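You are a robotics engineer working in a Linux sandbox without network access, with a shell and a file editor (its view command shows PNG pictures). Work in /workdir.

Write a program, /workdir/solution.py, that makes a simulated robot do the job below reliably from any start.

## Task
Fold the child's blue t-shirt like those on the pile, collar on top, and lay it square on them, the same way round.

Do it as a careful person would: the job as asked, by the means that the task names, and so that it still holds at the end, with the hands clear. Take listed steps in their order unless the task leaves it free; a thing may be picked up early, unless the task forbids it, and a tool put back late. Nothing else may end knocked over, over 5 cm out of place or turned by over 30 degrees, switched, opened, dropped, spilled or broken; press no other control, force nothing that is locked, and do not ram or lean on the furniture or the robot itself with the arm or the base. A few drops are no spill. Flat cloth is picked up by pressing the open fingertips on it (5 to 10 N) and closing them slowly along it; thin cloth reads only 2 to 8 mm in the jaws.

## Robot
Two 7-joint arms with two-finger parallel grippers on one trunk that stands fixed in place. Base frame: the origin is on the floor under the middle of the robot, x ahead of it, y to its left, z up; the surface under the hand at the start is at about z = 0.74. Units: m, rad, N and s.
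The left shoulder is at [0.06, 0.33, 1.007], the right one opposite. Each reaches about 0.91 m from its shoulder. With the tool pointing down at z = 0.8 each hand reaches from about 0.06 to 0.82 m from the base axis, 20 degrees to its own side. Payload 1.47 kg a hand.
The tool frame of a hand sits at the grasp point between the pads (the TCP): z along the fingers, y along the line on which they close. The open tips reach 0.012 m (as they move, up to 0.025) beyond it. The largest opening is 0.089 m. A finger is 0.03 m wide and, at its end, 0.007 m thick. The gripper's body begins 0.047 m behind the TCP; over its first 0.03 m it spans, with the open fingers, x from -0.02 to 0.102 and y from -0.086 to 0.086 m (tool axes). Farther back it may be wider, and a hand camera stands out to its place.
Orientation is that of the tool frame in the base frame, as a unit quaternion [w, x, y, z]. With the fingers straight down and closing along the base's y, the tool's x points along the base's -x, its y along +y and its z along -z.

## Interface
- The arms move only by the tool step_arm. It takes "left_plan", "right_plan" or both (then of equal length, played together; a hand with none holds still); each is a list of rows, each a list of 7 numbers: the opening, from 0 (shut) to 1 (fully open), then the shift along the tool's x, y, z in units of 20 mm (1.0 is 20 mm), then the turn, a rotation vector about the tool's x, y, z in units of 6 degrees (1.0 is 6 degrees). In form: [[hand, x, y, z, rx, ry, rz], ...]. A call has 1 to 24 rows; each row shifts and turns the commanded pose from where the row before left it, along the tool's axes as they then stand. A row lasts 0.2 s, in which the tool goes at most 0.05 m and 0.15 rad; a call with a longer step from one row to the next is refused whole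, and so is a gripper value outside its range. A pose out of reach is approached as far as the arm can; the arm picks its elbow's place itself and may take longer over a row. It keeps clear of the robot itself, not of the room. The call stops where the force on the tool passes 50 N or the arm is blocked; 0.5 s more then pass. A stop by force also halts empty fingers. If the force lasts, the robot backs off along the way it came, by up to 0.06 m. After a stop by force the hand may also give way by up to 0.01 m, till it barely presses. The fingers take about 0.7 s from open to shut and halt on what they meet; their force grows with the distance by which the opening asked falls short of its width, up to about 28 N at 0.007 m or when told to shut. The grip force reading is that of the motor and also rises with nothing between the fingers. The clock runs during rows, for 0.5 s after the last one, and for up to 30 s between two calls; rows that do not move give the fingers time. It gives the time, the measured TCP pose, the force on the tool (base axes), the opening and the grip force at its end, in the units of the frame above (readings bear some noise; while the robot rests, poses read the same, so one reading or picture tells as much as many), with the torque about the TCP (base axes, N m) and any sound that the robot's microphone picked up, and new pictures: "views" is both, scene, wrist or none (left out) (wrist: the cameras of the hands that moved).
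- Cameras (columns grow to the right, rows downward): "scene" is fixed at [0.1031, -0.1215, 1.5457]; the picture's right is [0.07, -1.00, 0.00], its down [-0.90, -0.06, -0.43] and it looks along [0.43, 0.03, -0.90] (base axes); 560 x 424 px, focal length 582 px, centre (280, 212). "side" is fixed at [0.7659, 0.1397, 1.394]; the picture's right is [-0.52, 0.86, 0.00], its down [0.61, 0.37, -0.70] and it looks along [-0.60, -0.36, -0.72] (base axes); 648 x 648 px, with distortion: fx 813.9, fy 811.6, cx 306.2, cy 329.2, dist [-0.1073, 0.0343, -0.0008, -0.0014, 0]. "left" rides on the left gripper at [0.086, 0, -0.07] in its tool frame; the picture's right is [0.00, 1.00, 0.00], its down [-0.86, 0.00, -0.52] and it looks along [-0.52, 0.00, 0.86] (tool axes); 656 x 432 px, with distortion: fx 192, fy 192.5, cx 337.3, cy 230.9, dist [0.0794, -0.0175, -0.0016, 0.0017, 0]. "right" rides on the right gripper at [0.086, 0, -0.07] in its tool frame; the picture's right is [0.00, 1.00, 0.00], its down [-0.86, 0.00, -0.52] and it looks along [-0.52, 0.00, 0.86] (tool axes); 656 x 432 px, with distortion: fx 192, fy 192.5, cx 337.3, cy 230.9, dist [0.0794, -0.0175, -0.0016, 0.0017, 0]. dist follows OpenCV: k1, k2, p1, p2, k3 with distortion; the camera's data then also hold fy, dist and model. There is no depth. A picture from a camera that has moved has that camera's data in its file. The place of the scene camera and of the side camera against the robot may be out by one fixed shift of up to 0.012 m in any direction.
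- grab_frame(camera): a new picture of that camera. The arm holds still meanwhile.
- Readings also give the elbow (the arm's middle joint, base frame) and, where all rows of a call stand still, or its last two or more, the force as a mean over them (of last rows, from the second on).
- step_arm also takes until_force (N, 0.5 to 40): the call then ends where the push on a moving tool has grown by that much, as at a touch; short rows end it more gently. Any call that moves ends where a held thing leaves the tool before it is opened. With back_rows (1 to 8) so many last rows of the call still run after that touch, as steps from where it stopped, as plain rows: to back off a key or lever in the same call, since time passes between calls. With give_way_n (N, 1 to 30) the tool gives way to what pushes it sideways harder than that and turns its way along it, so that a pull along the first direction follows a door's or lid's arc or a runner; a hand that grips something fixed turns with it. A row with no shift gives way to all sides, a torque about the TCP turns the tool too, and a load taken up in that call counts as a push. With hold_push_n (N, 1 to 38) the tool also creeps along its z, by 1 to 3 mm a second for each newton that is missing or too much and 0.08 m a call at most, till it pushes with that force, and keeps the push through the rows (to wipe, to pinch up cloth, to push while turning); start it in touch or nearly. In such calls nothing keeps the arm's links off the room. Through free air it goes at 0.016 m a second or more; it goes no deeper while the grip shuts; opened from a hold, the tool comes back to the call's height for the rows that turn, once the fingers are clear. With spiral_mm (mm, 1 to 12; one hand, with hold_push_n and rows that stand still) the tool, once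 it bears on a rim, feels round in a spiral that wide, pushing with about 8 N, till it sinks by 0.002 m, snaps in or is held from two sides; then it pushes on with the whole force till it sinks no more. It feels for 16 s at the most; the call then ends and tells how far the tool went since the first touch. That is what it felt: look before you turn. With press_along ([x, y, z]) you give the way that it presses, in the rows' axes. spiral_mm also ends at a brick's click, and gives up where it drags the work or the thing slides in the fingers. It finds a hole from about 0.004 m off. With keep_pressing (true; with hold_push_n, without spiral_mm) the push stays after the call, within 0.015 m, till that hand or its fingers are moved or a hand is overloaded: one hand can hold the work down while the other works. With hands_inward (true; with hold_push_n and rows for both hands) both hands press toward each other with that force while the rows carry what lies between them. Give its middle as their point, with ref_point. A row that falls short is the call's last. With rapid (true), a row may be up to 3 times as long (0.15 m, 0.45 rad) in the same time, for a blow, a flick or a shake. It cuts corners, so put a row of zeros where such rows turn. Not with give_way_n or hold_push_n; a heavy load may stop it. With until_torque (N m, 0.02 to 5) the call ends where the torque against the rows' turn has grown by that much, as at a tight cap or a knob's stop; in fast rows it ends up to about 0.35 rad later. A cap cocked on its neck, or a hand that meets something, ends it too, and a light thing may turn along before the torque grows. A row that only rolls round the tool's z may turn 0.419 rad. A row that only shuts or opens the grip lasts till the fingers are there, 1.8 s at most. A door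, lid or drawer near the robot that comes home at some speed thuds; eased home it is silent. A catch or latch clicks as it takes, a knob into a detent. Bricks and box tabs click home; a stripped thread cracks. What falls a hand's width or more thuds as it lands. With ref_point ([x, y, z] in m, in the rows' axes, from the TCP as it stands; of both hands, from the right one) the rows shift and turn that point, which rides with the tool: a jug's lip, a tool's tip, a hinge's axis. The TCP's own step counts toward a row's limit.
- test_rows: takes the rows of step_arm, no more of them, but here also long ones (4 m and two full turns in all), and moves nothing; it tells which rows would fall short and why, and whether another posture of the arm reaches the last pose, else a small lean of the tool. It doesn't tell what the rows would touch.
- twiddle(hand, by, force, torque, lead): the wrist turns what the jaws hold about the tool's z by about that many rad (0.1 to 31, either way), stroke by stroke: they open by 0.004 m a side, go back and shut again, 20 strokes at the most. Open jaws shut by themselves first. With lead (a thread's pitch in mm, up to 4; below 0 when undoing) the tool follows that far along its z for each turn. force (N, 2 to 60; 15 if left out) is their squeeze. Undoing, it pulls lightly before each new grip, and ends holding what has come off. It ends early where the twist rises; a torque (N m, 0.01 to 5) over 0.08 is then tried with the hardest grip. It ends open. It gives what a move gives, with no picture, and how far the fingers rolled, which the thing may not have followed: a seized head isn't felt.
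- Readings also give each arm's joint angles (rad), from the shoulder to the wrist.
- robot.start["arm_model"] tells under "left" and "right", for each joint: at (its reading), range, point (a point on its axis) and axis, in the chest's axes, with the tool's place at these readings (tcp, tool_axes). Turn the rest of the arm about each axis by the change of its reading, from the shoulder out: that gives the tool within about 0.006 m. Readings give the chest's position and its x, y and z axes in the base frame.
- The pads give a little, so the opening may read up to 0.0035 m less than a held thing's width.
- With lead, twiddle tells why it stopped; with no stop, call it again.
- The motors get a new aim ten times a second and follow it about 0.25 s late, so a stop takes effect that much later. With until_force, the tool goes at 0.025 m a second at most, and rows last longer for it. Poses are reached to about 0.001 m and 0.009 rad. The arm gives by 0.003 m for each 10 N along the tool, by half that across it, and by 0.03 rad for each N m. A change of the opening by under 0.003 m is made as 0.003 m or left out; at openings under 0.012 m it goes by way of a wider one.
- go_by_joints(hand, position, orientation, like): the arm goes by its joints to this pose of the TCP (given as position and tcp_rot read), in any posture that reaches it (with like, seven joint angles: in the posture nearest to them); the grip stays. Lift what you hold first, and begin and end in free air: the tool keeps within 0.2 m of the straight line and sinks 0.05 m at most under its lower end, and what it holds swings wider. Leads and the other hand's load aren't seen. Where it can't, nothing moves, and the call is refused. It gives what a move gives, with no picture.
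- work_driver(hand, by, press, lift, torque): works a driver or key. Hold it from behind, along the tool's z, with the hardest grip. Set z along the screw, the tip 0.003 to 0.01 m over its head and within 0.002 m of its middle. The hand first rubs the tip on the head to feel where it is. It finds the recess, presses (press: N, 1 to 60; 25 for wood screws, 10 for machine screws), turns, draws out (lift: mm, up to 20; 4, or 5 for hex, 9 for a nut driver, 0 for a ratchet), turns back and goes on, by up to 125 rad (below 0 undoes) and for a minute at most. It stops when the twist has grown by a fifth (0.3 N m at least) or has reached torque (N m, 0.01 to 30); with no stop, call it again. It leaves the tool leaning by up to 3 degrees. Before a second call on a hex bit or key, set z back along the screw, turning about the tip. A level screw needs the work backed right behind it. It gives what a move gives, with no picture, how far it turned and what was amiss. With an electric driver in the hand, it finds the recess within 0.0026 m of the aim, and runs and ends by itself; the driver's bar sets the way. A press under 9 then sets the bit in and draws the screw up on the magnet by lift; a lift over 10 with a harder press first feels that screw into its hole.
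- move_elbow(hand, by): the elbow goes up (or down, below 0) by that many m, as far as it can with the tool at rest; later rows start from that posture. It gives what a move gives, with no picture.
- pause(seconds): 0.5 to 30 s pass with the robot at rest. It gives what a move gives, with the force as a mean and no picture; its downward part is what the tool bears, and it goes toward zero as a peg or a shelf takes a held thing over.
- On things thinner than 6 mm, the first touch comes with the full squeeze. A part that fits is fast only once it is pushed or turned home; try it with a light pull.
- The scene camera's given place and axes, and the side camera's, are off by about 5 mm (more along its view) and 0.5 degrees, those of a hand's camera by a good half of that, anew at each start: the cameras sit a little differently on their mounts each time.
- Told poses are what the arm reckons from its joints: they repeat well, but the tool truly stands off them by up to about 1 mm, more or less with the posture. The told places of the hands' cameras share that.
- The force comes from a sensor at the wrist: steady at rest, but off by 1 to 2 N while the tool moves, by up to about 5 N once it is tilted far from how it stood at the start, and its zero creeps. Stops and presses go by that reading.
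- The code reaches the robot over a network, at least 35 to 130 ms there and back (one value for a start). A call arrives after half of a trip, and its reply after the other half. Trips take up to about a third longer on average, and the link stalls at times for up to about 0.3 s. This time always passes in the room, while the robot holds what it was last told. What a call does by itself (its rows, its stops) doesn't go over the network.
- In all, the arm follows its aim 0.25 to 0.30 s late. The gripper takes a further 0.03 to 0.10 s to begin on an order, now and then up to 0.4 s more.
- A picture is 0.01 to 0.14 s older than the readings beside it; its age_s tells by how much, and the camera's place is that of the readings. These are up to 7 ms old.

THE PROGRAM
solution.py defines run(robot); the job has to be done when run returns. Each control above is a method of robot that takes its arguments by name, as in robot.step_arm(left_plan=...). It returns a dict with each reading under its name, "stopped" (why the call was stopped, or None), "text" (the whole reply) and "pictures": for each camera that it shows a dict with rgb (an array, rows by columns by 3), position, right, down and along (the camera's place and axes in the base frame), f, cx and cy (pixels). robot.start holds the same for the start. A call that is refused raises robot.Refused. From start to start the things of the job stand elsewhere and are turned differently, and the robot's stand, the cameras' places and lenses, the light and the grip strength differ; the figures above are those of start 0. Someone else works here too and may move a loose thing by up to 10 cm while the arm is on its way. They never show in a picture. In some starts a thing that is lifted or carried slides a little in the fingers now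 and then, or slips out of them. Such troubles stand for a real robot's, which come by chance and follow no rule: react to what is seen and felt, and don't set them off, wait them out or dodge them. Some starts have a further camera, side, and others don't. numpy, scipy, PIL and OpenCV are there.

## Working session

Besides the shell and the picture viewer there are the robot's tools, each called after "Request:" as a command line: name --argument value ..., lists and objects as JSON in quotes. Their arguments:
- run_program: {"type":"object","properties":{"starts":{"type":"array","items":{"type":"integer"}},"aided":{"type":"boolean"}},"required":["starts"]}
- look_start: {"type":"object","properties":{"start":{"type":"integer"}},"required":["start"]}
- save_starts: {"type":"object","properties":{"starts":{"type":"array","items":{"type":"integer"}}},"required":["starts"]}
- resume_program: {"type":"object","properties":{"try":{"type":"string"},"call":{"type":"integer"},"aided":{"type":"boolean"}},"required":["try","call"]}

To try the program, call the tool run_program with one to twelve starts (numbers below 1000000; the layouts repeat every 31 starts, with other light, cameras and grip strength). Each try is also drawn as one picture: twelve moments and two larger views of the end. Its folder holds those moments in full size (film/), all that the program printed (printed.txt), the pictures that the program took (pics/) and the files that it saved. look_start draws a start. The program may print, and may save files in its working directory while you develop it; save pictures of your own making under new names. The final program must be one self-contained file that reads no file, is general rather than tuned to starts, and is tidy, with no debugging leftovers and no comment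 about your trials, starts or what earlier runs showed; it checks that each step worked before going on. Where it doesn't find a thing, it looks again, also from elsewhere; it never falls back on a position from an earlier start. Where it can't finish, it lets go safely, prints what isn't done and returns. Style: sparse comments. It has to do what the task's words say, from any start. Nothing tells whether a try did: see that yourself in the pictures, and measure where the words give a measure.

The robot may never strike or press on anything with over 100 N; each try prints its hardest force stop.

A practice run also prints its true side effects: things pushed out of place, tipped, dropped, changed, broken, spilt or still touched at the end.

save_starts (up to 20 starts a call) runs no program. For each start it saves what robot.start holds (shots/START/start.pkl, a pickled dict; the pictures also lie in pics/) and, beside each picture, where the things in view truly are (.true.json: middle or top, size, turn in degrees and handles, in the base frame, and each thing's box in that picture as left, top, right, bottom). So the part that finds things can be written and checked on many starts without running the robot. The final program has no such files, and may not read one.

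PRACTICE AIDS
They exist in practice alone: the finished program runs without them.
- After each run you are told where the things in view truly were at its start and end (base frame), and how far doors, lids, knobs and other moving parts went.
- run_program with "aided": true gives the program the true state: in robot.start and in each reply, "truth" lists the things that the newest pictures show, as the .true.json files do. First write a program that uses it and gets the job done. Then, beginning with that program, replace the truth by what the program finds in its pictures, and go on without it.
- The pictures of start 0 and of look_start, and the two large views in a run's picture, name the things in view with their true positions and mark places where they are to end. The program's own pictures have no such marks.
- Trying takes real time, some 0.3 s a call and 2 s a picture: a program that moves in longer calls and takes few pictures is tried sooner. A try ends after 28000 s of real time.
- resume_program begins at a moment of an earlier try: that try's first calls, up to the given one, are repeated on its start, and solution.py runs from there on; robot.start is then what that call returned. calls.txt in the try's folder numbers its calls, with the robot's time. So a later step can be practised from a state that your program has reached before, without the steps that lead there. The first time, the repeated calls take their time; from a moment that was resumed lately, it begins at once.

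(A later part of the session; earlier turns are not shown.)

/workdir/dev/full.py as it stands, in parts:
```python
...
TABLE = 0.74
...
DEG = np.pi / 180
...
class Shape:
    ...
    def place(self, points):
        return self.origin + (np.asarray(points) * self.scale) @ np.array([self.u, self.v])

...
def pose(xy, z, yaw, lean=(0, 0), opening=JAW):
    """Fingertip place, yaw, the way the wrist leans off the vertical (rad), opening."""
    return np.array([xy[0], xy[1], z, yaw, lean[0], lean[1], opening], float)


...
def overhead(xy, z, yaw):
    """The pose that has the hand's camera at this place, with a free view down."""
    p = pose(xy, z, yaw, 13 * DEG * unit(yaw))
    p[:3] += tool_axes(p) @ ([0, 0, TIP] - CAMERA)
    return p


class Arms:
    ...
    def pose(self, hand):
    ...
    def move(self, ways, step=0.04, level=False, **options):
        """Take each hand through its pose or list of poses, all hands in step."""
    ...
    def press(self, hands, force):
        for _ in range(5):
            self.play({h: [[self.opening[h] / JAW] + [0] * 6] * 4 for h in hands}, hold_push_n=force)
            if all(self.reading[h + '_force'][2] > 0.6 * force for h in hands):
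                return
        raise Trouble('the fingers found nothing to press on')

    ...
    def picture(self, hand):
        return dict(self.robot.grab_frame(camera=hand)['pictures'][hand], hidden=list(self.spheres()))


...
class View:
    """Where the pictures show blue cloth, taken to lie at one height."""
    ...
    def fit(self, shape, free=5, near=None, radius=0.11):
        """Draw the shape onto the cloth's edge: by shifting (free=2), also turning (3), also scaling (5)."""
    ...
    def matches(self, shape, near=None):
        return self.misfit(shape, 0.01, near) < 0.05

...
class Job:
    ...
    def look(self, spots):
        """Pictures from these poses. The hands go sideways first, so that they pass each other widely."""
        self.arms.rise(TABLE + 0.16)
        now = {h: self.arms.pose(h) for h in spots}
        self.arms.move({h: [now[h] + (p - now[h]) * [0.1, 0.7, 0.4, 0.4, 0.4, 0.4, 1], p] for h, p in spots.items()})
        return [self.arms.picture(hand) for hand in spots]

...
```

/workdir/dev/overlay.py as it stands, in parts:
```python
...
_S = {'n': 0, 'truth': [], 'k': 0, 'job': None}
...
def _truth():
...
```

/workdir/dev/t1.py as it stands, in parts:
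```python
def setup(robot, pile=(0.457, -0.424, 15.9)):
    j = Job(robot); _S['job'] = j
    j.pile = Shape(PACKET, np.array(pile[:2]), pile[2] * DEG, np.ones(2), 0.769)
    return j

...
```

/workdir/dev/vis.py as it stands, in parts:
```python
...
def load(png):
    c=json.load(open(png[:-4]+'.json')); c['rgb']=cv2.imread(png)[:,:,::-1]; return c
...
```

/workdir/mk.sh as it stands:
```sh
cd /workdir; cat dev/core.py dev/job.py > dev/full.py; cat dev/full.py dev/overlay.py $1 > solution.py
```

```bash
cd /workdir && cat dev/overlay.py; echo ------; cat dev/t1.py; echo ------; cat dev/t.py; echo -----; cat dev/meas.py; echo ----; cat dev/g3.py
```

```text
# ======== development overlay ========
import pickle as _pk, traceback as _tb
_LOG = open('log.txt', 'w', buffering=1)
_S = {'n': 0, 'truth': [], 'k': 0, 'job': None}


def _log(*a):
    print('%6.1f' % _S['job'].arms.reading['t'] if _S['job'] else '', *a, file=_LOG)


def _f(sh):
    return '(%.3f %.3f) %.1f size %.3f %.3f h %.3f' % (*sh.origin, sh.angle / DEG, *sh.size, sh.height)


def _truth():
    for t in _S['truth']:
        if 'neck' in t:
            _log('     T', 'own', [c[:2] for c in t['own_corners']], 'cor', [c[:2] for c in t['corners']], 'top', t['top_z'], 'neck', t['neck'])
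        elif 'folded' in t['name'] and t['centre'][2] > 0.76 and _S.get('P') != t['centre']:
            _S['P'] = t['centre']
            _log('     P', t['centre'], t['yaw'] + 90)


def _picture(self, hand):
    r = self.robot.grab_frame(camera=hand)
    _S['truth'] = r.get('truth', [])
    _S['n'] += 1
    pic = dict(r['pictures'][hand], hidden=list(self.spheres()), n=_S['n'])
    _pk.dump({k: v for k, v in pic.items() if k != 'rgb'}, open('h%03d.pkl' % _S['n'], 'wb'))
    return pic


Arms.picture = _picture
_view_init, _matches = View.__init__, View.matches


def _vi(self, pictures, height):
    _view_init(self, pictures, height)
    self.pictures, self.h = pictures, height


def _m(self, shape, near=None):
    ok = _matches(self, shape, near)
    _S['k'] += 1
    mis = [round(float(self.misfit(shape, m, near)), 3) for m in (0, 0.005, 0.01)]
    if not ok and mis[2] > 0.3 and near is None and shape.size[0] > 0.3:
        return ok
    _log('   fit', _S['k'], 'pics', [p['n'] for p in self.pictures], _f(shape), 'mis', mis, '' if ok else 'NO MATCH')
    tot = W = 0
    for p in self.pictures:
        rgb, w = top_view(p, self.h)
        tot, W = tot + rgb * w[..., None], W + w
    im = np.uint8(255 * np.clip(tot / np.maximum(W, 1e-9)[..., None] / 255, 0, 1) ** 0.8)[..., ::-1].copy()
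    half = 0.3 if shape.size[0] > 0.3 and near is None else 0.15
    k = 0.3 / half
    im = cv2.resize(im, None, fx=k, fy=k, interpolation=cv2.INTER_CUBIC)
    px = lambda p: np.int32(np.round(((np.asarray(p) - ORIGIN) / CELL + 0.5) * k - 0.5))[..., ::-1]
    cv2.polylines(im, [px(shape.place(shape.outline))], True, (0, 0, 255), 1)
    c = px(shape.middle if near is None else near)
    im = cv2.getRectSubPix(im, (300, 300), (float(c[0]) + .5, float(c[1]) + .5))[::-1, ::-1].copy()
    cv2.putText(im, str(_S['k']), (3, 14), 0, 0.5, (0, 255, 0) if ok else (0, 0, 255), 2)
    cv2.imwrite('fit%03d.png' % _S['k'], im)
    return ok


View.__init__, View.matches = _vi, _m


def _wrap(cls, name, after=None):
    f = getattr(cls, name)

    def g(self, *a, **k):
        if cls is Job:
            _S['job'] = self
            if not after: _log('>', name, *[x for x in a if isinstance(x, str)])
        try:
            out = f(self, *a, **k)
        except Trouble as e:
            _log('!!', name, e)
            _log([l for l in _S['job'].arms.reading['text'].split('\n') if 'reach' in l or 'joint ang' in l or 'stop' in l])
            raise
        if after:
            after(self, out, *a)
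        return out
    setattr(cls, name, g)


for _n in ('fold_side', 'fold_across', 'set_behind_pile', 'lift_onto_pile', 'slide', 'let_go'):
    _wrap(Job, _n)
_wrap(Job, 'find_shirt', lambda s, o, *a: (_log('  shirt', _f(s.shirt)), _truth()))
_wrap(Job, 'look_down_on', lambda s, o, sh, *a: (_log('  pile' if sh is s.pile else '  packet', _f(o)), _truth()))
_wrap(Job, 'find_pile', lambda s, *a: (_log('  pile', _f(s.pile)), _truth()))
_play = Arms.play


def _p(self, plans, **o):
    _S['calls'] = _S.get('calls', 0) + 1
    try:
        _play(self, plans, **o)
    finally:
        r = self.reading
        if o or r['stopped'] or min(self.opening[h] for h in plans) < 0.001:
            _log('      call', _S['calls'] + _S['n'], *['%s tip %s F %s w %.4f j3 %.1f' % (h[0], self.pose(h)[:3].round(3).tolist(), r[h + '_force'], self.width(h), r[h + '_joint angles'][2]) for h in plans], r['stopped'] or '')


Arms.play = _p
_eo = Arms.elbows_out


def _e(self):
    a = [np.round(self.reading[h + '_joint angles'], 1).tolist() for h in SIDE]
    _eo(self)
    _log('   elbows', a, [np.round(self.reading[h + '_joint angles'], 1).tolist() for h in SIDE])


Arms.elbows_out = _e
_dp = Job.lift_onto_pile


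def _d(self):
    _dp(self)
    _truth()
    v = View([self.arms.picture('right')], self.pile.height + 0.02); v.matches(self.pile)


Job.lift_onto_pile = _d
_run = run


def run(robot):
    try:
        (globals().get('trial') or _run)(robot)
    except Exception:
        print(_tb.format_exc()[-250:]); _log(_tb.format_exc())
    _truth()
------
def setup(robot, pile=(0.457, -0.424, 15.9)):
    j = Job(robot); _S['job'] = j
    j.pile = Shape(PACKET, np.array(pile[:2]), pile[2] * DEG, np.ones(2), 0.769)
    return j

def snap(j, *cams):
    for c in cams:
        j.arms.picture(c) if c in SIDE else j.arms.robot.grab_frame(camera=c)

def across_v(self, vv=0.066, edge=0.428, crease=0.184, hk=0.75, pw=1.0, spread=0.0, t1=10, loss=0.028, zend=0.012, hem=0.29, sweep=0.035, bite=0.028, cuts=(9, 12), op=0.027):
    grips = {h: Grip((edge, vv * s), 0, 1.5 * np.pi * s, bite, 7 * DEG, 3 * DEG * s) for h, s in SIDE.items()}
    shirt = self.shirt
    self.arms.move({h: shifted(g.pose(shirt, TABLE + 0.2), (-0.08, 0.06 * SIDE[h])) for h, g in grips.items()})
    self.pinch(grips)
    draw = max(0, hem - shirt.origin[0]) * shirt.u
    ways = {}
    for h in SIDE:
        p = self.arms.pose(h)
        radius = shirt.local(p[:2])[0] - crease
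        splay = shirt.v * grips[h].splay
        sp = shirt.v * SIDE[h] * spread
        ways[h] = [shifted(p, z=0.015), shifted(p, draw + sp, 0.015)]
        for k in np.arange(1, 15) / 14:
            c, s = np.cos(k * np.pi), abs(np.sin(k * np.pi))
            ways[h].append(pose(p[:2] + draw + sp + shirt.u * (radius * (np.sign(c) * abs(c) ** pw - 1) + loss * k),
                         p[2] + hk * radius * s ** pw + 0.015 * (1 - k) + zend * k, p[3], splay + shirt.u * (7 - (7 + t1) * k) * DEG, 0))
    for a, b in zip((0,) + cuts, cuts + (99,)):
        self.arms.move({h: w[a:b] for h, w in ways.items()}, step=0.045)
        snap(self, 'left'); _truth()
    self.release({h: -sweep * shirt.u for h in SIDE}, op)
    self.shirt = Shape(self.pile.outline, shirt.place((0.085, 0)) + draw, shirt.angle + np.pi, self.pile.scale, TABLE + 0.018)
    self.arms.rise(SIDE, TABLE + 0.16)
    inspect(self)

def inspect(self):
    c = self.shirt.middle
    self.arms.move({'left': pose(c + (0, 0.3), 0.86, 1.5 * np.pi, (0, 0.2)), 'right': overhead(c, TABLE + 0.26, -1.5 * np.pi)})
    snap(self, 'left', 'right', 'side')
    pic = self.arms.picture('right'); _truth()
    v = View([pic], self.shirt.height); v.matches(v.fit(v.search(self.shirt, 0.1, 10 * DEG)))

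def over(j):
    j.look({'right': overhead(j.pile.middle + (0.01, 0), TABLE + 0.32, -np.pi)})
    v = View([j.arms.picture('right')], 0.80); v.matches(j.pile); _truth()

def pull(j, course, end=None, step=0.025, top=0.782, side=True, rel=((0.004, 0, 0.022), (0.012, 0, 0.04), (0.024, 0.01, 0.04), (0.036, 0.03, 0.04), (0.04, 0.09, 0.04))):
    arms, pile, packet = j.arms, j.pile, j.packet
    arms.opening['right'] = 0
    u, v = packet.local(arms.pose('right')[:2])
    if end is None: end = pile.origin + (u - 0.006) * pile.u + v * pile.v
    way = [pose(end + u * pile.u, top + z, pile.angle - 1.5 * np.pi, -lean * DEG * pile.u, 0) for u, z, lean in course]
    if side:
        c = pile.origin + (0.07, 0.27)
        arms.move({'left': [pose(c + (0, 0.15), 0.95, 1.5 * np.pi, (0, 0.3)), pose(c, 0.85, 1.5 * np.pi, (0, 0.85))]})
        for p in way:
            arms.move({'right': p}, step=step); snap(j, 'left'); _truth()
    else:
        arms.move({'right': way}, step=step)
    p = arms.pose('right')
    arms.move({'right': [shifted(p, -pile.u * back, z, opening) for back, z, opening in rel]})
    if side:
        snap(j, 'left')
        arms.move({'left': shifted(arms.pose('left'), (0, 0.15), 0.05)})
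    over(j)

def s40(robot):
    j = setup(robot, (0.457, -0.384, -3.3))
    j.packet = Shape(PACKET, np.array([0.724, -0.395]), 0.8 * DEG, np.array([0.212 / 0.22, 0.185 / 0.18]), 0.755)
    return j

def hang(j, bite=0.036, lean=10, side=True, top=0.782, step=0.03):
    arms, pile = j.arms, j.pile
    packet = j.look_down_on(j.packet, 5)
    packet = replace(packet, angle=packet.angle % (2 * np.pi))
    grip = Grip((-0.11, 0), np.pi, -1.5 * np.pi, bite, lean * DEG)
    packet = j.pinch(packet, {'right': grip}, 0.09)['right']
    p = arms.pose('right')
    u, v = packet.local(p[:2])
    end = pile.origin + (u - 0.006) * pile.u + v * pile.v
    up = [pose(p[:2] + a * packet.u, TABLE + z, p[3], -l * DEG * packet.u, 0) for a, z, l in ((0.005, 0.05, 10), (0.03, 0.11, 10), (0.07, 0.17, 5), (0.13, 0.22, 0), (0.15, 0.265, 0))]
    arms.move({'right': up}, step=step); _truth()
    yaw = pile.angle - 1.5 * np.pi
    arms.move({'right': pose(end + 0.225 * pile.u, TABLE + 0.265, yaw, (0, 0), 0)}, step=step); _truth()
    pull(j, ((0.225, 0.22, 0), (0.22, 0.19, 5), (0.18, 0.17, 10), (0.13, 0.145, 20), (0.085, 0.115, 25), (0.046, 0.08, 30), (0.017, 0.04, 30), (0, 0.014, 30)), side=side, end=end)

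def finish(robot, pile, packet, back=0.0, over=0.0, bite=0.036, lean0=10, lean1=30, hk=1.0, zend=0.015, staged=False, step=0.025):
    j = setup(robot, pile); arms = j.arms; pile = j.pile; pile.scale = np.array([0.218 / 0.22, 1])
    packet = j.look_down_on(Shape(PACKET, np.array(packet[:2]), packet[2] * DEG, np.ones(2), 0.755), 5)
    if not staged:
        behind = (pile.size[0] + packet.size[0]) / 2 + 0.05
        u, v = pile.local(packet.middle)
        turn = (packet.angle - pile.angle + np.pi / 2) % (2 * np.pi) - np.pi / 2
        a1 = pile.angle - 4 * DEG
        route = [(np.clip(u, 0.17, behind), 0.27, a1), (behind + 0.005, 0.19, a1), (behind, -0.003, a1)]
        if back: route.append((behind, 0.003, a1 + back * DEG))
        route = [(pile.origin + a * pile.u + b * pile.v, c) for a, b, c in route]
        packet = j.slide('right', replace(packet, angle=pile.angle + turn), (-0.025, 0), -np.pi, route, 0.01)
        packet = j.look_down_on(packet, 5)
    grip = Grip((-0.11, 0), np.pi, -1.5 * np.pi, bite, lean0 * DEG)
    packet = j.pinch(packet, {'right': grip}, 0.09)['right']
    u, v = packet.local(arms.pose('right')[:2])
    end = pile.origin + (u - 0.011) * pile.u + v * pile.v
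    course = [(0.25, 0.03 * hk), (0.2, 0.06 * hk), (0.15, 0.075 * hk), (0.1, 0.075 * hk), (0.05, 0.06 * hk), (0.017 - over, 0.04), (-over, zend + 0.005), (0, zend)]
    arms.move({'right': [pose(end + u * pile.u, 0.782 + z, pile.angle + grip.yaw, -(lean1 + (lean0 - lean1) * max(0, u - 0.15) / 0.2) * DEG * pile.u, 0) for u, z in course]}, step=step)
    p = arms.pose('right')
    arms.move({'right': [shifted(p, -pile.u * b, z, o) for b, z, o in ((0.004, 0, 0.022), (0.012, 0, 0.04), (0.024, 0.01, 0.04), (0.036, 0.03, 0.04), (0.04, 0.09, 0.04))]})
    j.look({'right': overhead(pile.middle, TABLE + 0.34, -np.pi)})
    v = View([arms.picture('right')], 0.795); v.matches(pile); _truth()
------
def trial(robot):
    finish(robot, (0.413, -0.443, -8), (0.385, -0.005, 186), back=4, over=0.014, bite=0.03, lean0=40, lean1=45)
-----
import sys,glob,re,numpy as np,ast
# meas.py run: truth measures of strip, packet and end state
run=sys.argv[1]
dirs=[f'/workdir/runs/{run}_start{s}' for s in sys.argv[2:]] or sorted(glob.glob(f'/workdir/runs/{run}_*'),key=lambda d:int(d.split('start')[-1]))
def T(l):
    m=re.search(r'own (\[\[.*?\]\]) cor (\[\[.*?\]\]) top (\S+) neck (\[.*?\])',l); return [np.array(ast.literal_eval(x)) for x in m.groups()]
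for d in dirs:
    L=open(d+'/log.txt').read().split('\n'); out=d.split('start')[-1].ljust(5); last=None; P=None; st={}; step=''
    for l in L:
        if ' T own' in l: last=T(l)
        m=re.search(r' P \[(.*?)\] (\S+)',l)
        if m: P=np.array([float(x) for x in m.group(1).split(',')])[:2],np.radians(float(m.group(2)))
        for k in ('fold_across','set_behind','lift_onto'):
            if '> '+k in l and k not in st: st[k]=last
    if 'fold_across' in st and st['fold_across']:
        own,cor,top,neck=st['fold_across']; c=cor[np.argsort(cor[:,0])]; h,s=c[:2],c[2:]
        u=neck[:2]-h.mean(0); u/=np.linalg.norm(u); v=np.array([-u[1],u[0]]); f=lambda p:np.round(np.sort((p-neck[:2])@v)*1000).astype(int).tolist()
        out+=' strip hem %3.0f sh %s own %s top %.0f |'%(np.linalg.norm(h[0]-h[1])*1000,f(s),f(own[:2]),(top-.74)*1000)
    if 'set_behind' in st and st['set_behind']:
        own,cor,top,neck=st['set_behind']; c=cor[np.argsort(cor[:,0])]; f=c[2:]; v=f[0]-f[1]; W=np.linalg.norm(v); v*=np.sign(v[1])/W; u=np.array([v[1],-v[0]])
        out+=' pack W %3.0f L %3.0f over %2.0f neckv %3.0f top %.0f |'%(W*1000,(f.mean(0)-neck[:2])@u*1000,(own[:2].mean(0)-neck[:2])@u*1000,(neck[:2]-f.mean(0))@v*1000,(top-.74)*1000)
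    if 'lift_onto' in st and P:
        own,cor,top,neck=last; u=np.array([np.cos(P[1]),np.sin(P[1])]); R=np.array([u,[-u[1],u[0]]]); c=(cor-P[0])@R.T; c=c[np.argsort(c[:,0])]
        c=np.r_[c[:2][np.argsort(c[:2,1])],c[2:][np.argsort(c[2:,1])]]
        out+=' end '+' '.join('%4.0f,%3.0f'%tuple(p*1000) for p in c)+' neck %3.0f,%3.0f top %.0f'%(*((neck[:2]-P[0])@R.T*1000),(top-.782)*1000)
    print(out)
----
from load import *
import ast
# g3.py run starts: packet, staged, end, all turned collar-up, contrast raised
run=sys.argv[1]; ims=[]
dirs=[glob.glob(f'/workdir/runs/{run}_*')[0]] if 0 else ([glob.glob(f'/workdir/runs/{x}*')[0] for x in sys.argv[1:]] if all(len(x)!=2 for x in sys.argv[2:]) and len(sys.argv)>2 else [f'/workdir/runs/{run}_start{s}' for s in sys.argv[2:]] or sorted(glob.glob(f'/workdir/runs/{run}_*'),key=lambda d:int(d.split('start')[-1])))
for d in dirs:
    L=open(d+'/log.txt').read().split('\n'); F=fits(d); ks=[]
    for i,l in enumerate(L):
        if '  packet (' in l: ks.append(int(re.search(r'fit (\d+)',L[i-1]).group(1)))
    ks=(ks[:1]+ks[-1:]+[F[-1][1]]) if ks else [F[-1][1]]*3
    for n,k in enumerate(ks):
        f=[x for x in F if x[1]==k][0]; h=0.795 if n==2 else 0.755
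        p=pic(d,f[2][0]); c=np.array(f[3:5]); u=S.unit(f[5]*S.DEG); v=S.across(u)
        g=np.mgrid[0:300,0:260]; G=c+((150-g[0])[...,None]*u+(130-g[1])[...,None]*v)*0.001
        old=S.GRID; S.GRID=G; p['hidden']=[]; rgb,w=S.top_view(p,h); S.GRID=old
        m=np.median(rgb[100:200,80:180].reshape(-1,3),axis=0); im=np.uint8(np.clip((rgb-m)*1.8+m*125/m.mean(),0,255))[...,::-1].copy()
        if n==2: cv2.rectangle(im,(130-94,150-114),(130+94,150+114),(0,0,255),1)
        cv2.putText(im,d.split('/')[-1].replace('start',''),(3,16),0,0.6,(0,0,255),2); ims.append(im)
montage(ims,6,'m.png')
```

```bash
cd /workdir && python dev/meas.py 031; python dev/meas.py 026; ls runs | tail -20; cat runs/031_start45/printed.txt | head; cat runs/031_start45/log.txt | tail -30
```

```text
43    strip hem 190 sh [-88, 87] own [-39, 37] top 27 | pack W 190 L 208 over 15 neckv   7 top 32 | end  -85,-88  -95, 89  118,-89  107,110 neck 113,  5 top 32
44    strip hem 197 sh [-91, 92] own [-49, 46] top 27 | pack W 201 L 210 over 24 neckv  -0 top 32 | end  -84,-96  -90, 92  114,-93  111,110 neck 116,  2 top 37
45    strip hem 198 sh [-92, 91] own [-51, 43] top 24 | pack W 200 L 209 over 17 neckv  -1 top 34 | end  -86,-91  -89, 84  117,-96  105,110 neck 111,  3 top 41
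46    strip hem 195 sh [-100, 92] own [-43, 45] top 22 | pack W 189 L 207 over 19 neckv   6 top 38 | end -106,-88 -100, 89   96,-103  103, 87 neck 105,-17 top 36
47    strip hem 187 sh [-82, 97] own [-38, 37] top 20 | pack W 188 L 208 over 13 neckv  -2 top 33 | end  -90,-83  -96, 90  113,-88  111,102 neck 110,  3 top 35
48    strip hem 187 sh [-91, 90] own [-36, 34] top 25 | pack W 189 L 212 over 16 neckv   4 top 36 | end  -90,-83  -95, 91  111,-92  108,103 neck 108, -1 top 37
49    strip hem 186 sh [-91, 92] own [-34, 44] top 24 | pack W 183 L 216 over 25 neckv  -3 top 39 | end  -87,-82  -95, 90  112,-85  103,106 neck 114,  7 top 46
50    strip hem 195 sh [-91, 91] own [-42, 45] top 22 | pack W 196 L 216 over 32 neckv   2 top 30 | end -101,-94 -105, 89  101,-102   92, 99 neck 112, -5 top 32
51    strip hem 185 sh [-88, 92] own [-43, 38] top 21 | pack W 191 L 210 over 17 neckv  -6 top 32 | end -102,-80  -88, 96   99,-101  112, 92 neck 114, -1 top 33
52    strip hem 188 sh [-92, 87] own [-35, 35] top 28 | pack W 190 L 210 over 15 neckv  10 top 38 | end  -88,-88  -98, 82  120,-78  104,108 neck 113, -2 top 35
53    strip hem 185 sh [-90, 92] own [-33, 31] top 20 | pack W 190 L 218 over 31 neckv  -3 top 31 | end  -94,-88  -97, 85  109,-94   99, 95 neck 117,  1 top 36
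54    strip hem 200 sh [-90, 91] own [-42, 45] top 22 | pack W 190 L 212 over 27 neckv   9 top 42 | end  -78,-97 -109, 82  110,-80   86,115 neck 112, 12 top 36
31    strip hem 190 sh [-91, 92] own [-40, 42] top 24 | pack W 189 L 224 over 47 neckv  -5 top 34 | end -100,-88 -112, 92  114,-79  105, 95 neck 113, 14 top 33
32    strip hem 200 sh [-91, 82] own [-57, 46] top 23 | pack W 202 L 215 over 38 neckv   9 top 41 | end -101,-98  -92, 92  109,-91  109, 70 neck 113,-10 top 37
33    strip hem 179 sh [-90, 89] own [-36, 33] top 27 | pack W 190 L 212 over 34 neckv   2 top 38 | end  -88,-89  -89, 86  117,-92  116, 84 neck 118, -4 top 37
34    strip hem 200 sh [-92, 91] own [-45, 48] top 25 | pack W 188 L 218 over 37 neckv   5 top 36 | end -103,-90 -110, 84  105,-93  100, 92 neck 108, -5 top 36
35    strip hem 187 sh [-90, 90] own [-38, 43] top 28 | pack W 191 L 219 over 40 neckv -10 top 33 | end -103,-85  -96, 92  107,-92  111, 92 neck 118, -2 top 33
36    strip hem 188 sh [-92, 82] own [-39, 33] top 25 | pack W 190 L 222 over 44 neckv   1 top 36 | end  -96,-90 -101, 81  114,-93  114, 84 neck 119, -5 top 33
37    strip hem 198 sh [-88, 90] own [-44, 52] top 27 | pack W 190 L 223 over 39 neckv   8 top 37 | end  -97,-84 -106, 89  104,-102   83,111 neck 115, -5 top 40
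38    strip hem 188 sh [-82, 92] own [-42, 38] top 24 | pack W 191 L 218 over 34 neckv  -8 top 31 | end  -91,-84 -105, 92  115,-71   89,112 neck 116, 22 top 34
39    strip hem 188 sh [-92, 89] own [-38, 36] top 23 | pack W 190 L 223 over 38 neckv  -6 top 31 | end  -94,-88  -98, 87  115,-89  112, 89 neck 119, -0 top 35
40    strip hem 189 sh [-90, 91] own [-45, 37] top 23 | pack W 189 L 221 over 34 neckv   1 top 35 | end  -95,-87  -95, 89   97,-99   98, 88 neck 114, -9 top 38
41    strip hem 196 sh [-91, 91] own [-44, 44] top 25 | pack W 190 L 217 over 32 neckv   6 top 33 | end  -94,-89  -90, 87   97,-102  114, 77 neck 119, -5 top 38
42    strip hem 200 sh [-92, 82] own [-47, 59] top 26 | pack W 189 L 217 over 32 neckv  18 top 35 | end -104,-91 -117, 85   98,-84   71,114 neck 101, -7 top 38
026_start42
027_start40
028_start40
029_start40
030_start40
031_start43
031_start44
031_start45
031_start46
031_start47
031_start48
031_start49
031_start50
031_start51
031_start52
031_start53
031_start54
032_start45
033_start45
034_start45
 100.1       call 67 l tip [0.311, 0.065, 0.757] F [-0.3, -1.1, 2.0] w 0.0040 j3 0.5 r tip [0.33, -0.08, 0.758] F [0.7, 0.8, 1.4] w 0.0040 j3 0.6 
 112.4    fit 22 pics [28] (0.413 -0.442) -7.3 size 0.217 0.179 h 0.771 mis [0.086, 0.009, 0.0] 
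 112.4   pile (0.413 -0.442) -7.3 size 0.217 0.179 h 0.771
 112.4      T own [[0.308, -0.061], [0.298, 0.039], [0.387, -0.027], [0.377, 0.032]] cor [[0.291, 0.093], [0.312, -0.112], [0.503, -0.09], [0.486, 0.109]] top 0.774 neck [0.286, -0.009, 0.745]
 115.7    fit 23 pics [29] (0.390 -0.000) 185.4 size 0.217 0.200 h 0.755 mis [0.072, 0.006, 0.001] 
 115.7   packet (0.390 -0.000) 185.4 size 0.217 0.200 h 0.755
 115.7      T own [[0.308, -0.061], [0.298, 0.039], [0.387, -0.027], [0.377, 0.032]] cor [[0.291, 0.093], [0.312, -0.112], [0.503, -0.09], [0.486, 0.109]] top 0.774 neck [0.286, -0.009, 0.745]
 115.7 > set_behind_pile
 115.7 > slide right
 125.1       call 79 r tip [0.414, 0.002, 0.739] F [-0.4, 0.4, 1.2] w 0.0887 j3 -0.2 
 126.5       call 80 r tip [0.414, 0.003, 0.736] F [-1.0, -0.1, 5.1] w 0.0891 j3 -0.1 
 131.9       call 81 r tip [0.567, -0.162, 0.734] F [-1.4, 1.7, 6.8] w 0.0901 j3 -0.6 
 136.1       call 82 r tip [0.657, -0.469, 0.734] F [0.3, 2.1, 6.6] w 0.0901 j3 -0.6 
 140.9    fit 24 pics [30] (0.413 -0.442) -7.4 size 0.217 0.179 h 0.771 mis [0.092, 0.01, 0.0] 
 140.9   pile (0.413 -0.442) -7.4 size 0.217 0.179 h 0.771
 140.9      T own [[0.777, -0.428], [0.764, -0.529], [0.694, -0.445], [0.688, -0.503]] cor [[0.561, -0.546], [0.758, -0.583], [0.786, -0.376], [0.595, -0.354]] top 0.772 neck [0.784, -0.485, 0.746]
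 144.0    fit 25 pics [31] (0.686 -0.469) -9.4 size 0.216 0.201 h 0.755 mis [0.071, 0.007, 0.002] 
 144.0   packet (0.686 -0.469) -9.4 size 0.216 0.201 h 0.755
 144.0      T own [[0.777, -0.428], [0.764, -0.529], [0.694, -0.445], [0.688, -0.503]] cor [[0.561, -0.546], [0.758, -0.583], [0.786, -0.376], [0.595, -0.354]] top 0.772 neck [0.784, -0.485, 0.746]
 144.0 > set_behind_pile
 144.0 > lift_onto_pile
 148.2    fit 26 pics [32] (0.682 -0.468) -9.4 size 0.216 0.201 h 0.755 mis [0.07, 0.006, 0.0] 
 151.8       call 91 r tip [0.591, -0.452, 0.743] F [-0.2, -0.1, 2.0] w 0.0460 j3 -1.0 
 153.2       call 92 r tip [0.591, -0.452, 0.743] F [-1.5, 0.6, 6.3] w 0.0464 j3 -1.0 
 153.2    fit 27 pics [33] (0.682 -0.468) -9.4 size 0.216 0.201 h 0.755 mis [0.051, 0.0, 0.0] 
 155.9       call 94 r tip [0.611, -0.456, 0.743] F [-1.4, 0.7, 5.3] w 0.0072 j3 -0.9 
 160.3       call 95 r tip [0.339, -0.433, 0.799] F [0.8, 0.2, 0.2] w 0.0036 j3 -2.2 
 165.8      T own [[0.525, -0.393], [0.517, -0.497], [0.441, -0.414], [0.44, -0.479]] cor [[0.314, -0.521], [0.515, -0.554], [0.531, -0.349], [0.336, -0.347]] top 0.823 neck [0.522, -0.455, 0.789]
 165.8    fit 28 pics [35] (0.413 -0.442) -7.4 size 0.217 0.179 h 0.771 mis [0.372, 0.21, 0.056] NO MATCH
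 165.8      T own [[0.525, -0.393], [0.517, -0.497], [0.441, -0.414], [0.44, -0.479]] cor [[0.314, -0.521], [0.515, -0.554], [0.531, -0.349], [0.336, -0.347]] top 0.823 neck [0.522, -0.455, 0.789]
```

```bash
cd /workdir && ls runs/031_start45 runs/031_start45/film | head -120; cat dev/load.py; cat dev/mock.py; ls shots | head -50; cat shots/0/*scene*.true.json 2>/dev/null | head -100 || true
```

```text
runs/031_start45:
calls.txt
film
film.png
fit001.png
fit002.png
fit003.png
fit004.png
fit005.png
fit006.png
fit007.png
fit008.png
fit009.png
fit010.png
fit011.png
fit012.png
fit013.png
fit014.png
fit015.png
fit016.png
fit017.png
fit018.png
fit019.png
fit020.png
fit021.png
fit022.png
fit023.png
fit024.png
fit025.png
fit026.png
fit027.png
fit028.png
h001.pkl
h002.pkl
h003.pkl
h004.pkl
h005.pkl
h006.pkl
h007.pkl
h008.pkl
h009.pkl
h010.pkl
h011.pkl
h012.pkl
h013.pkl
h014.pkl
h015.pkl
h016.pkl
h017.pkl
h018.pkl
h019.pkl
h020.pkl
h021.pkl
h022.pkl
h023.pkl
h024.pkl
h025.pkl
h026.pkl
h027.pkl
h028.pkl
h029.pkl
h030.pkl
h031.pkl
h032.pkl
h033.pkl
h034.pkl
h035.pkl
log.txt
pics
printed.txt
solution.py

runs/031_start45/film:
00_0s.png
01_11s.png
02_24s.png
03_37s.png
04_50s.png
05_63s.png
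06_85s.png
07_97s.png
08_112s.png
09_132s.png
10_150s.png
11_166s.png
import sys,glob,pickle,cv2,re,numpy as np,importlib.util,os
spec=importlib.util.spec_from_file_location('sol','/workdir/dev/full.py'); S=importlib.util.module_from_spec(spec); sys.modules['sol']=S; spec.loader.exec_module(S)
def pic(d,n):
    p=pickle.load(open(f'{d}/h{n:03d}.pkl','rb'))
    fs=sorted(glob.glob(d+'/pics/*.png'))
    import json
    for f in fs:
        j=f[:-4]+'.json'
        if os.path.exists(j):
            c=json.load(open(j))
            if np.allclose(c.get('position',[9,9,9]),p['position'],atol=2e-4):
                p['rgb']=cv2.imread(f)[...,::-1].copy(); return p
    raise KeyError(n)
def render(pics,h,c,shapes=(),half=0.15,view=None):
    tot=W=0
    for p in pics:
        rgb,w=S.top_view(p,h); tot,W=tot+rgb*w[...,None],W+w
    im=np.uint8(255*np.clip(tot/np.maximum(W,1e-9)[...,None]/255,0,1)**0.8)[...,::-1].copy(); k=0.3/half
    im=cv2.resize(im,None,fx=k,fy=k,interpolation=cv2.INTER_CUBIC)
    px=lambda p:np.int32(np.round(((np.asarray(p)-S.ORIGIN)/S.CELL+0.5)*k-0.5))[...,::-1]
    for sh,col in zip(shapes,((0,0,255),(0,255,0),(255,255,0))): cv2.polylines(im,[px(sh.place(sh.outline))],True,col,1)
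    c=px(c); return cv2.getRectSubPix(im,(300,300),(float(c[0])+.5,float(c[1])+.5))[::-1,::-1].copy()
def fits(d):
    out=[]; step=''
    for l in open(d+'/log.txt'):
        m=re.search(r'> (\w+)',l)
        if m and m.group(1)!='slide': step=m.group(1)
        m=re.search(r'fit (\d+) pics (\[.*?\]) \((\S+) (\S+)\) (\S+) size (\S+) (\S+) h (\S+)',l)
        if m: out.append((step,int(m.group(1)),eval(m.group(2)),*map(float,m.groups()[2:])))
    return out
def montage(ims,cols,name):
    ims=list(ims)
    while len(ims)%cols: ims.append(ims[0]*0)
    cv2.imwrite('/workdir/out/'+name,np.vstack([np.hstack(ims[i:i+cols]) for i in range(0,len(ims),cols)]))
# kinematic mock: checks python errors, reach, hand clearance on all layouts
import sys,json,pickle,importlib.util,numpy as np
from scipy.spatial.transform import Rotation as Rot
spec=importlib.util.spec_from_file_location('sol',sys.argv[1]); S=importlib.util.module_from_spec(spec); sys.modules['sol']=S; spec.loader.exec_module(S)
L=json.load(open('/workdir/dev/layouts.json'))
class R:
    class Refused(Exception): pass
    def __init__(s,n):
        s.start=pickle.load(open(f'/workdir/shots/{n}/start.pkl','rb')); s.r=dict(s.start); s.t=0; s.calls=0; s.gap=(9,''); s.j7=0; s.lean={}
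        s.yaw={h:0.0 for h in S.SIDE}; s.tag=''; s.st={}
    def step_arm(s,**kw):
        r=dict(s.r); n=0; s.calls+=1
        n=max(len(kw.get(h+'_plan',[])) for h in S.SIDE); assert 1<=n<=24
        for i in range(n):
            for h in S.SIDE:
                if h+'_plan' not in kw: continue
                row=np.array(kw[h+'_plan'][i]); assert 0<=row[0]<=1 and np.linalg.norm(row[1:4])<=2.5 and np.linalg.norm(row[4:])*6*S.DEG<=0.15,(s.tag,row)
                w,x,y,z=r[h+'_tcp_rot']; A=Rot.from_quat([x,y,z,w]); p=np.array(r[h+'_position'])+A.apply(row[1:4]*0.02); A=A*Rot.from_rotvec(row[4:]*6*S.DEG)
                x,y,z,w=A.as_quat(); r[h+'_tcp_rot']=[w,x,y,z]; r[h+'_position']=p; r[h+'_grip_width']=max(row[0]*0.0888,0.003)
                M=A.as_matrix(); yw=np.arctan2(-M[0,1],M[1,1]); s.yaw[h]+=S.wrap(yw-s.yaw[h]); o=p-[0.06,0.33*S.SIDE[h],0]
                j=-np.pi+S.SIDE[h]*(s.yaw[h]-np.arctan2(o[1],o[0])); r[h+'_joint angles']=[0]*6+[j]
                if s.calls>2: s.j7=max(s.j7,abs(j))
                if p[2]<0.86: s.lean[s.tag]=max(s.lean.get(s.tag,0),round(np.degrees(np.arccos(min(1,-M[2,2])))))
                r[h+'_force']=[0,0,kw.get('hold_push_n',0)]
            s.arms.reading=r; b=list(s.arms.spheres()); k=len(b)//2; c=np.array([q[0] for q in b]); q=np.array([q[1] for q in b])
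            g=(np.linalg.norm(c[:k,None]-c[None,k:],axis=2)-q[:k,None]-q[None,k:]).min()
            s.st[s.tag]=min(s.st.get(s.tag,999),round(g*1000))
        s.t+=n*0.2+0.5; r['stopped']=None; s.r=r; return r
    def go_by_joints(s,**k): return s.r
    def grab_frame(s,camera): return {'pictures':{camera:{}}}
class FakeView:
    def __init__(s,p,h): pass
    def search(s,shape,*a): return S.replace(shape,origin=PILE[0],angle=PILE[1]) if abs(shape.size[0]-0.22)<0.05 else shape
    def fit(s,shape,*a,**k): return shape
    def find(s,shape,*a,**k):
        global HEM
        if len(shape.outline)!=len(S.PACKET) and shape.outline is not STAGE[0]: return None
        if HEM: shape=S.replace(shape,origin=HEM[0],angle=HEM[1]); HEM=None
        return shape
    def misfit(s,shape,*a,**k): return abs(S.wrap(shape.angle-PILE[1]))
    def matches(s,*a,**k): return True
S.View=FakeView; S.pile_height=lambda *a:0.775
for name in ('find_pile','find_shirt','look_down_on','fold_side','fold_across','set_behind_pile','lift_onto_pile','slide'):
    def wrapit(name,f):
        def g(self,*a,**k):
            r=self.arms.robot; old=r.tag; r.tag=name[:6]+(a[0][0] if a and isinstance(a[0],str) else '')+('P' if old.startswith('set') else ''); out=f(self,*a,**k); r.tag=old
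            if name=='fold_side': STAGE.pop(0)
            return out
        setattr(S.Job,name,g)
    wrapit(name,getattr(S.Job,name))
for n in (map(int,sys.argv[2:]) if sys.argv[2:] else range(31)):
    l=L[str(n)]; HEM=(np.array(l['hem']),l['a']); PILE=(np.array(l['pc']),l['pa'])
    STAGE=[S.OPEN,S.HALF,S.STRIP]; r=R(n); j=S.Job(r); r.arms=j.arms; r.yaw={h:j.arms.pose(h)[3] for h in S.SIDE}; msg=''
    try: j.do()
    except S.Trouble as e: msg='TROUBLE %s %s'%(r.tag,e)
    print(n,'t%.0f j7 %.1f'%(r.t,r.j7),'lean',' '.join(f'{k}:{v}' for k,v in r.lean.items() if k),'gap',' '.join(f'{k}:{v}' for k,v in r.st.items() if v<40),msg)
0
1
10
11
12
13
14
15
16
17
18
19
2
20
21
22
23
24
25
26
27
28
29
3
30
4
5
6
7
8
9
```

```bash
cd /workdir && ls shots/0 shots/0/pics; cat shots/0/pics/000_scene.true.json | python -c "import json,sys; [print(t) for t in (lambda d: d if isinstance(d,list) else d.get('things',d))(json.load(sys.stdin))]"; cat runs/031_start45/calls.txt | tail -30; cat runs/031_start45/printed.txt
```

```text
shots/0:
pics
start.pkl

shots/0/pics:
000_left.json
000_left.png
000_left.true.json
000_right.json
000_right.png
000_right.true.json
000_scene.json
000_scene.png
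000_scene.true.json
000_side.json
000_side.png
000_side.true.json
{'name': 'small blue t-shirt', 'centre': [0.481, -0.068, 0.742], 'corners': [[0.235, -0.212, 0.742], [0.572, -0.33, 0.743], [0.619, 0.172, 0.743], [0.266, 0.119, 0.742]], 'top_z': 0.748, 'own_corners': [[0.235, -0.212, 0.742], [0.266, 0.119, 0.742], [0.619, 0.172, 0.743], [0.572, -0.33, 0.743]], 'lies_open': 1.0, 'neck': [0.683, -0.087, 0.742], 'box': [122, 92, 443, 383]}
{'name': 'folded blue t-shirt', 'centre': [0.36, -0.483, 0.771], 'size': [0.189, 0.229, 0.021], 'yaw': -100.0, 'tilt': 0, 'foot_top_z': [0.761, 0.782], 'box': [494, 223, 560, 383]}
{'name': 'folded blue t-shirt', 'centre': [0.37, -0.486, 0.75], 'size': [0.189, 0.229, 0.021], 'yaw': -103.0, 'tilt': 0, 'foot_top_z': [0.738, 0.762], 'box': [482, 223, 560, 384]}
73 105.3 s step_arm
74 108.7 s step_arm
75 112.4 s step_arm
76 112.5 s grab_frame
77 115.7 s step_arm
78 115.7 s grab_frame
79 121.4 s step_arm
80 122.4 s step_arm
81 123.8 s step_arm
82 125.1 s step_arm
83 126.5 s step_arm
84 131.9 s step_arm
85 136.1 s step_arm
86 137.7 s step_arm
87 140.9 s step_arm
88 140.9 s grab_frame
89 144.0 s step_arm
90 144.0 s grab_frame
91 148.2 s step_arm
92 148.2 s grab_frame
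93 150.4 s step_arm
94 151.8 s step_arm
95 153.2 s step_arm
96 153.3 s grab_frame
97 155.9 s step_arm
98 160.3 s step_arm
99 162.2 s step_arm
100 165.8 s step_arm
101 165.9 s grab_frame
102 165.9 s grab_frame
```

View /workdir/runs/031_start45/film.png

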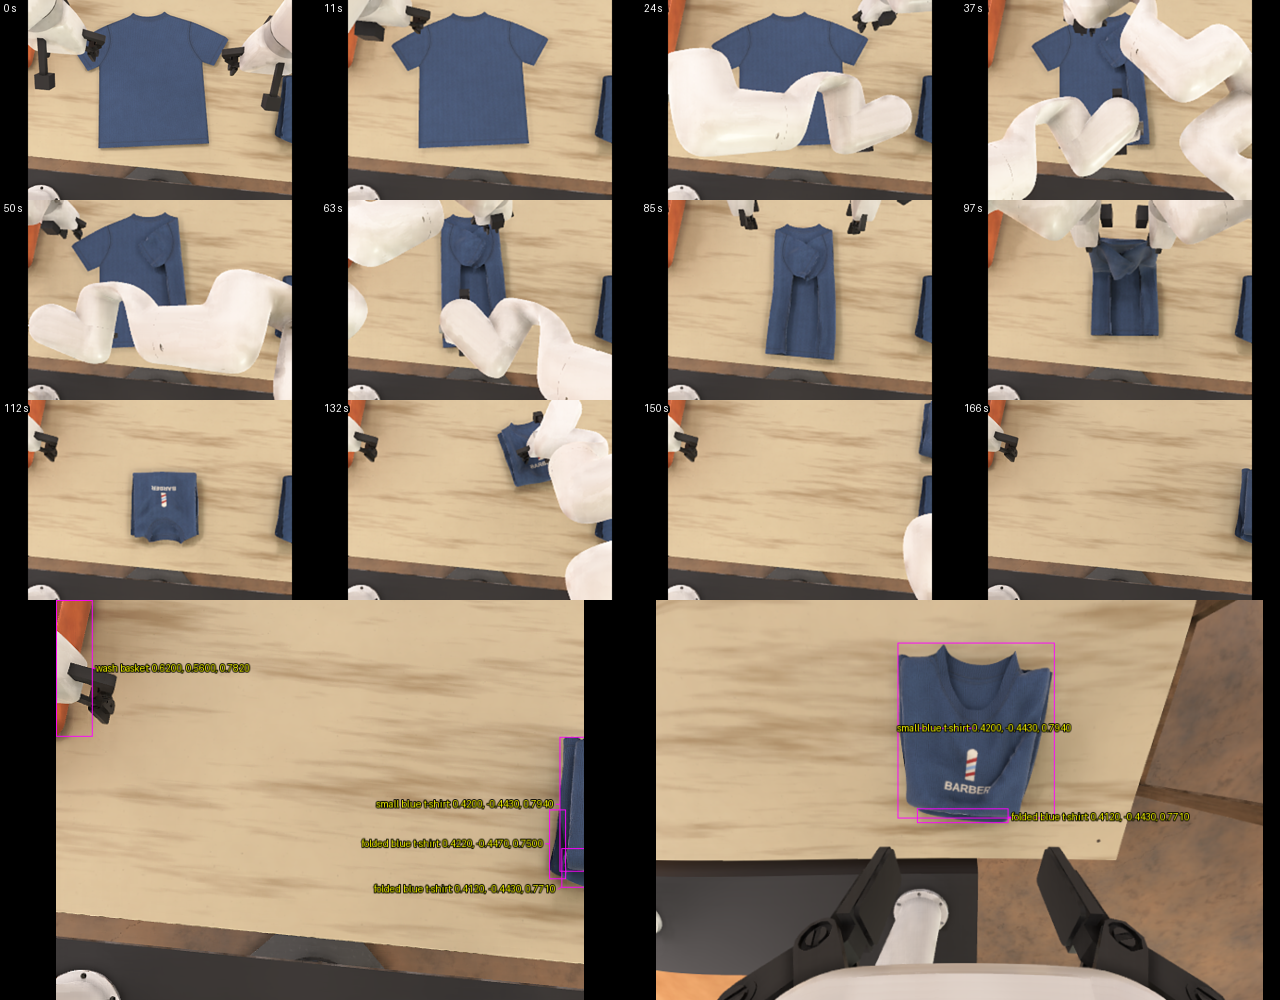

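```bash
cd /workdir && cat >> dev/t1.py <<'EOF'

def topview(j):
    j.look({'right': overhead(j.pile.middle, TABLE + 0.34, -np.pi)})
    v = View([j.arms.picture('right')], 0.795); _S['P'] = None; _truth()
    f = v.fit(replace(j.pile, height=0.795), 5); v.matches(f)
    return f

def nudge(j, f, du, dv, da, force, spot=(0, 0)):
    arms = j.arms
    on = lambda s, z: pose(s.place(spot), z, s.angle - np.pi)
    arms.move({'right': [on(f, 0.9), on(f, 0.815)]}, level=True)
    arms.press(['right'], force)
    g = replace(f, origin=f.origin + du * f.u + dv * f.v, angle=f.angle + da * DEG)
    z = arms.pose('right')[2]
    arms.move({'right': on(g, z)}, step=0.005, level=True, hold_push_n=force)
    return topview(j)
EOF
cat > dev/t.py <<'EOF'
def trial(robot):
    j = setup(robot, (0.413, -0.442, -7.4))
    f = topview(j)
    f = nudge(j, f, -0.012, 0, 0, 2.5)
    f = nudge(j, f, 0, 0.012, 0, 2.5)
    f = nudge(j, f, 0, -0.012, 0, 6)
    f = nudge(j, f, 0, 0, 6, 4)
EOF
sh mk.sh "dev/t1.py dev/t.py"
```

```text
(no output)
```

Request:
resume_program --try "031_start45" --call 100 --aided true

```text
start 45: the program ran to its end; ended at 176 s after 9 calls; force stops 0; side effects: none; picture: runs/035_start45/film.png
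truly, at the start (base frame, m): small blue t-shirt middle [0.495, 0.053, 0.742], its own corners (two of the hem, then the upper outer ends) [[0.289, -0.144, 0.742], [0.243, 0.186, 0.742], [0.574, 0.319, 0.743], [0.644, -0.181, 0.743]], the middle of its top edge [0.696, 0.081, 0.742], 100% lying open; folded blue t-shirt middle [0.412, -0.443, 0.771], turned -98.0 degrees; folded blue t-shirt middle [0.422, -0.447, 0.75], turned -101.0 degrees
truly, at the end (base frame, m): small blue t-shirt middle [0.42, -0.443, 0.794], its own corners (two of the hem, then the upper outer ends) [[0.525, -0.393, 0.791], [0.517, -0.497, 0.79], [0.441, -0.414, 0.791], [0.44, -0.479, 0.792]], the middle of its top edge [0.522, -0.455, 0.789], 28% lying open; folded blue t-shirt middle [0.412, -0.443, 0.771], turned -98.0 degrees; folded blue t-shirt middle [0.422, -0.447, 0.75], turned -101.0 degrees; wash basket middle [0.62, 0.56, 0.782], turned -90.0 degrees
n.py", line 896, in nudge
    arms.press(['right'], force)
    ~~~~~~~~~~^^^^^^^^^^^^^^^^^^
  File "solution.py", line 224, in press
    raise Trouble('the fingers found nothing to press on')
<run_path>.Trouble: the fingers found nothing to press on
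```

```bash
cd /workdir && cat runs/035_start45/log.txt | cut -c1-220
```

```text
 166.8      T own [[0.525, -0.393], [0.517, -0.497], [0.441, -0.414], [0.44, -0.479]] cor [[0.314, -0.521], [0.515, -0.554], [0.531, -0.349], [0.336, -0.347]] top 0.823 neck [0.522, -0.455, 0.789]
 166.8      P [0.412, -0.443, 0.771] -8.0
 166.8    fit 1 pics [2] (0.422 -0.443) -5.7 size 0.220 0.196 h 0.795 mis [0.126, 0.034, 0.006] 
 170.3       call 5 r tip [0.423, -0.444, 0.81] F [0.4, 0.2, 0.2] w 0.0887 j3 -2.2 
 171.7       call 6 r tip [0.423, -0.444, 0.807] F [0.4, 0.1, 0.0] w 0.0887 j3 -2.1 
 173.1       call 7 r tip [0.422, -0.444, 0.802] F [0.2, -0.1, 0.0] w 0.0887 j3 -2.1 
 174.5       call 8 r tip [0.423, -0.444, 0.798] F [0.3, 0.1, 0.1] w 0.0887 j3 -2.1 
 175.9       call 9 r tip [0.422, -0.444, 0.794] F [-0.1, 0.0, 0.3] w 0.0887 j3 -2.1 
 175.9 Traceback (most recent call last):
  File "solution.py", line 773, in run
    (globals().get('trial') or _run)(robot)
    ~~~~~~~~~~~~~~~~~~~~~~~~~~~~~~~~^^^^^^^
  File "solution.py", line 904, in trial
    f = nudge(j, f, -0.012, 0, 0, 2.5)
  File "solution.py", line 896, in nudge
    arms.press(['right'], force)
    ~~~~~~~~~~^^^^^^^^^^^^^^^^^^
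  File "solution.py", line 224, in press
    raise Trouble('the fingers found nothing to press on')
<run_path>.Trouble: the fingers found nothing to press on

 175.9      T own [[0.525, -0.393], [0.517, -0.497], [0.441, -0.414], [0.44, -0.479]] cor [[0.314, -0.521], [0.515, -0.554], [0.531, -0.349], [0.336, -0.347]] top 0.823 neck [0.522, -0.455, 0.789]
```

```bash
cd /workdir && sed -i 's/on(f, 0.9), on(f, 0.815)/on(f, 0.9), on(f, 0.82), on(f, 0.8), on(f, 0.79)/' dev/t1.py && sh mk.sh "dev/t1.py dev/t.py"
```

```text
(no output)
```

Request:
resume_program --try "031_start45" --call 100 --aided true

```text
start 45: the program ran to its end; ended at 210 s after 39 calls; force stops 0; side effects: none; picture: runs/036_start45/film.png
truly, at the start (base frame, m): small blue t-shirt middle [0.495, 0.053, 0.742], its own corners (two of the hem, then the upper outer ends) [[0.289, -0.144, 0.742], [0.243, 0.186, 0.742], [0.574, 0.319, 0.743], [0.644, -0.181, 0.743]], the middle of its top edge [0.696, 0.081, 0.742], 100% lying open; folded blue t-shirt middle [0.412, -0.443, 0.771], turned -98.0 degrees; folded blue t-shirt middle [0.422, -0.447, 0.75], turned -101.0 degrees
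truly, at the end (base frame, m): small blue t-shirt middle [0.417, -0.442, 0.793], its own corners (two of the hem, then the upper outer ends) [[0.526, -0.388, 0.791], [0.517, -0.497, 0.791], [0.439, -0.417, 0.787], [0.44, -0.474, 0.791]], the middle of its top edge [0.518, -0.451, 0.789], 29% lying open; folded blue t-shirt middle [0.412, -0.443, 0.771], turned -98.0 degrees; folded blue t-shirt middle [0.422, -0.447, 0.75], turned -101.0 degrees; wash basket middle [0.62, 0.56, 0.782], turned -90.0 degrees
```

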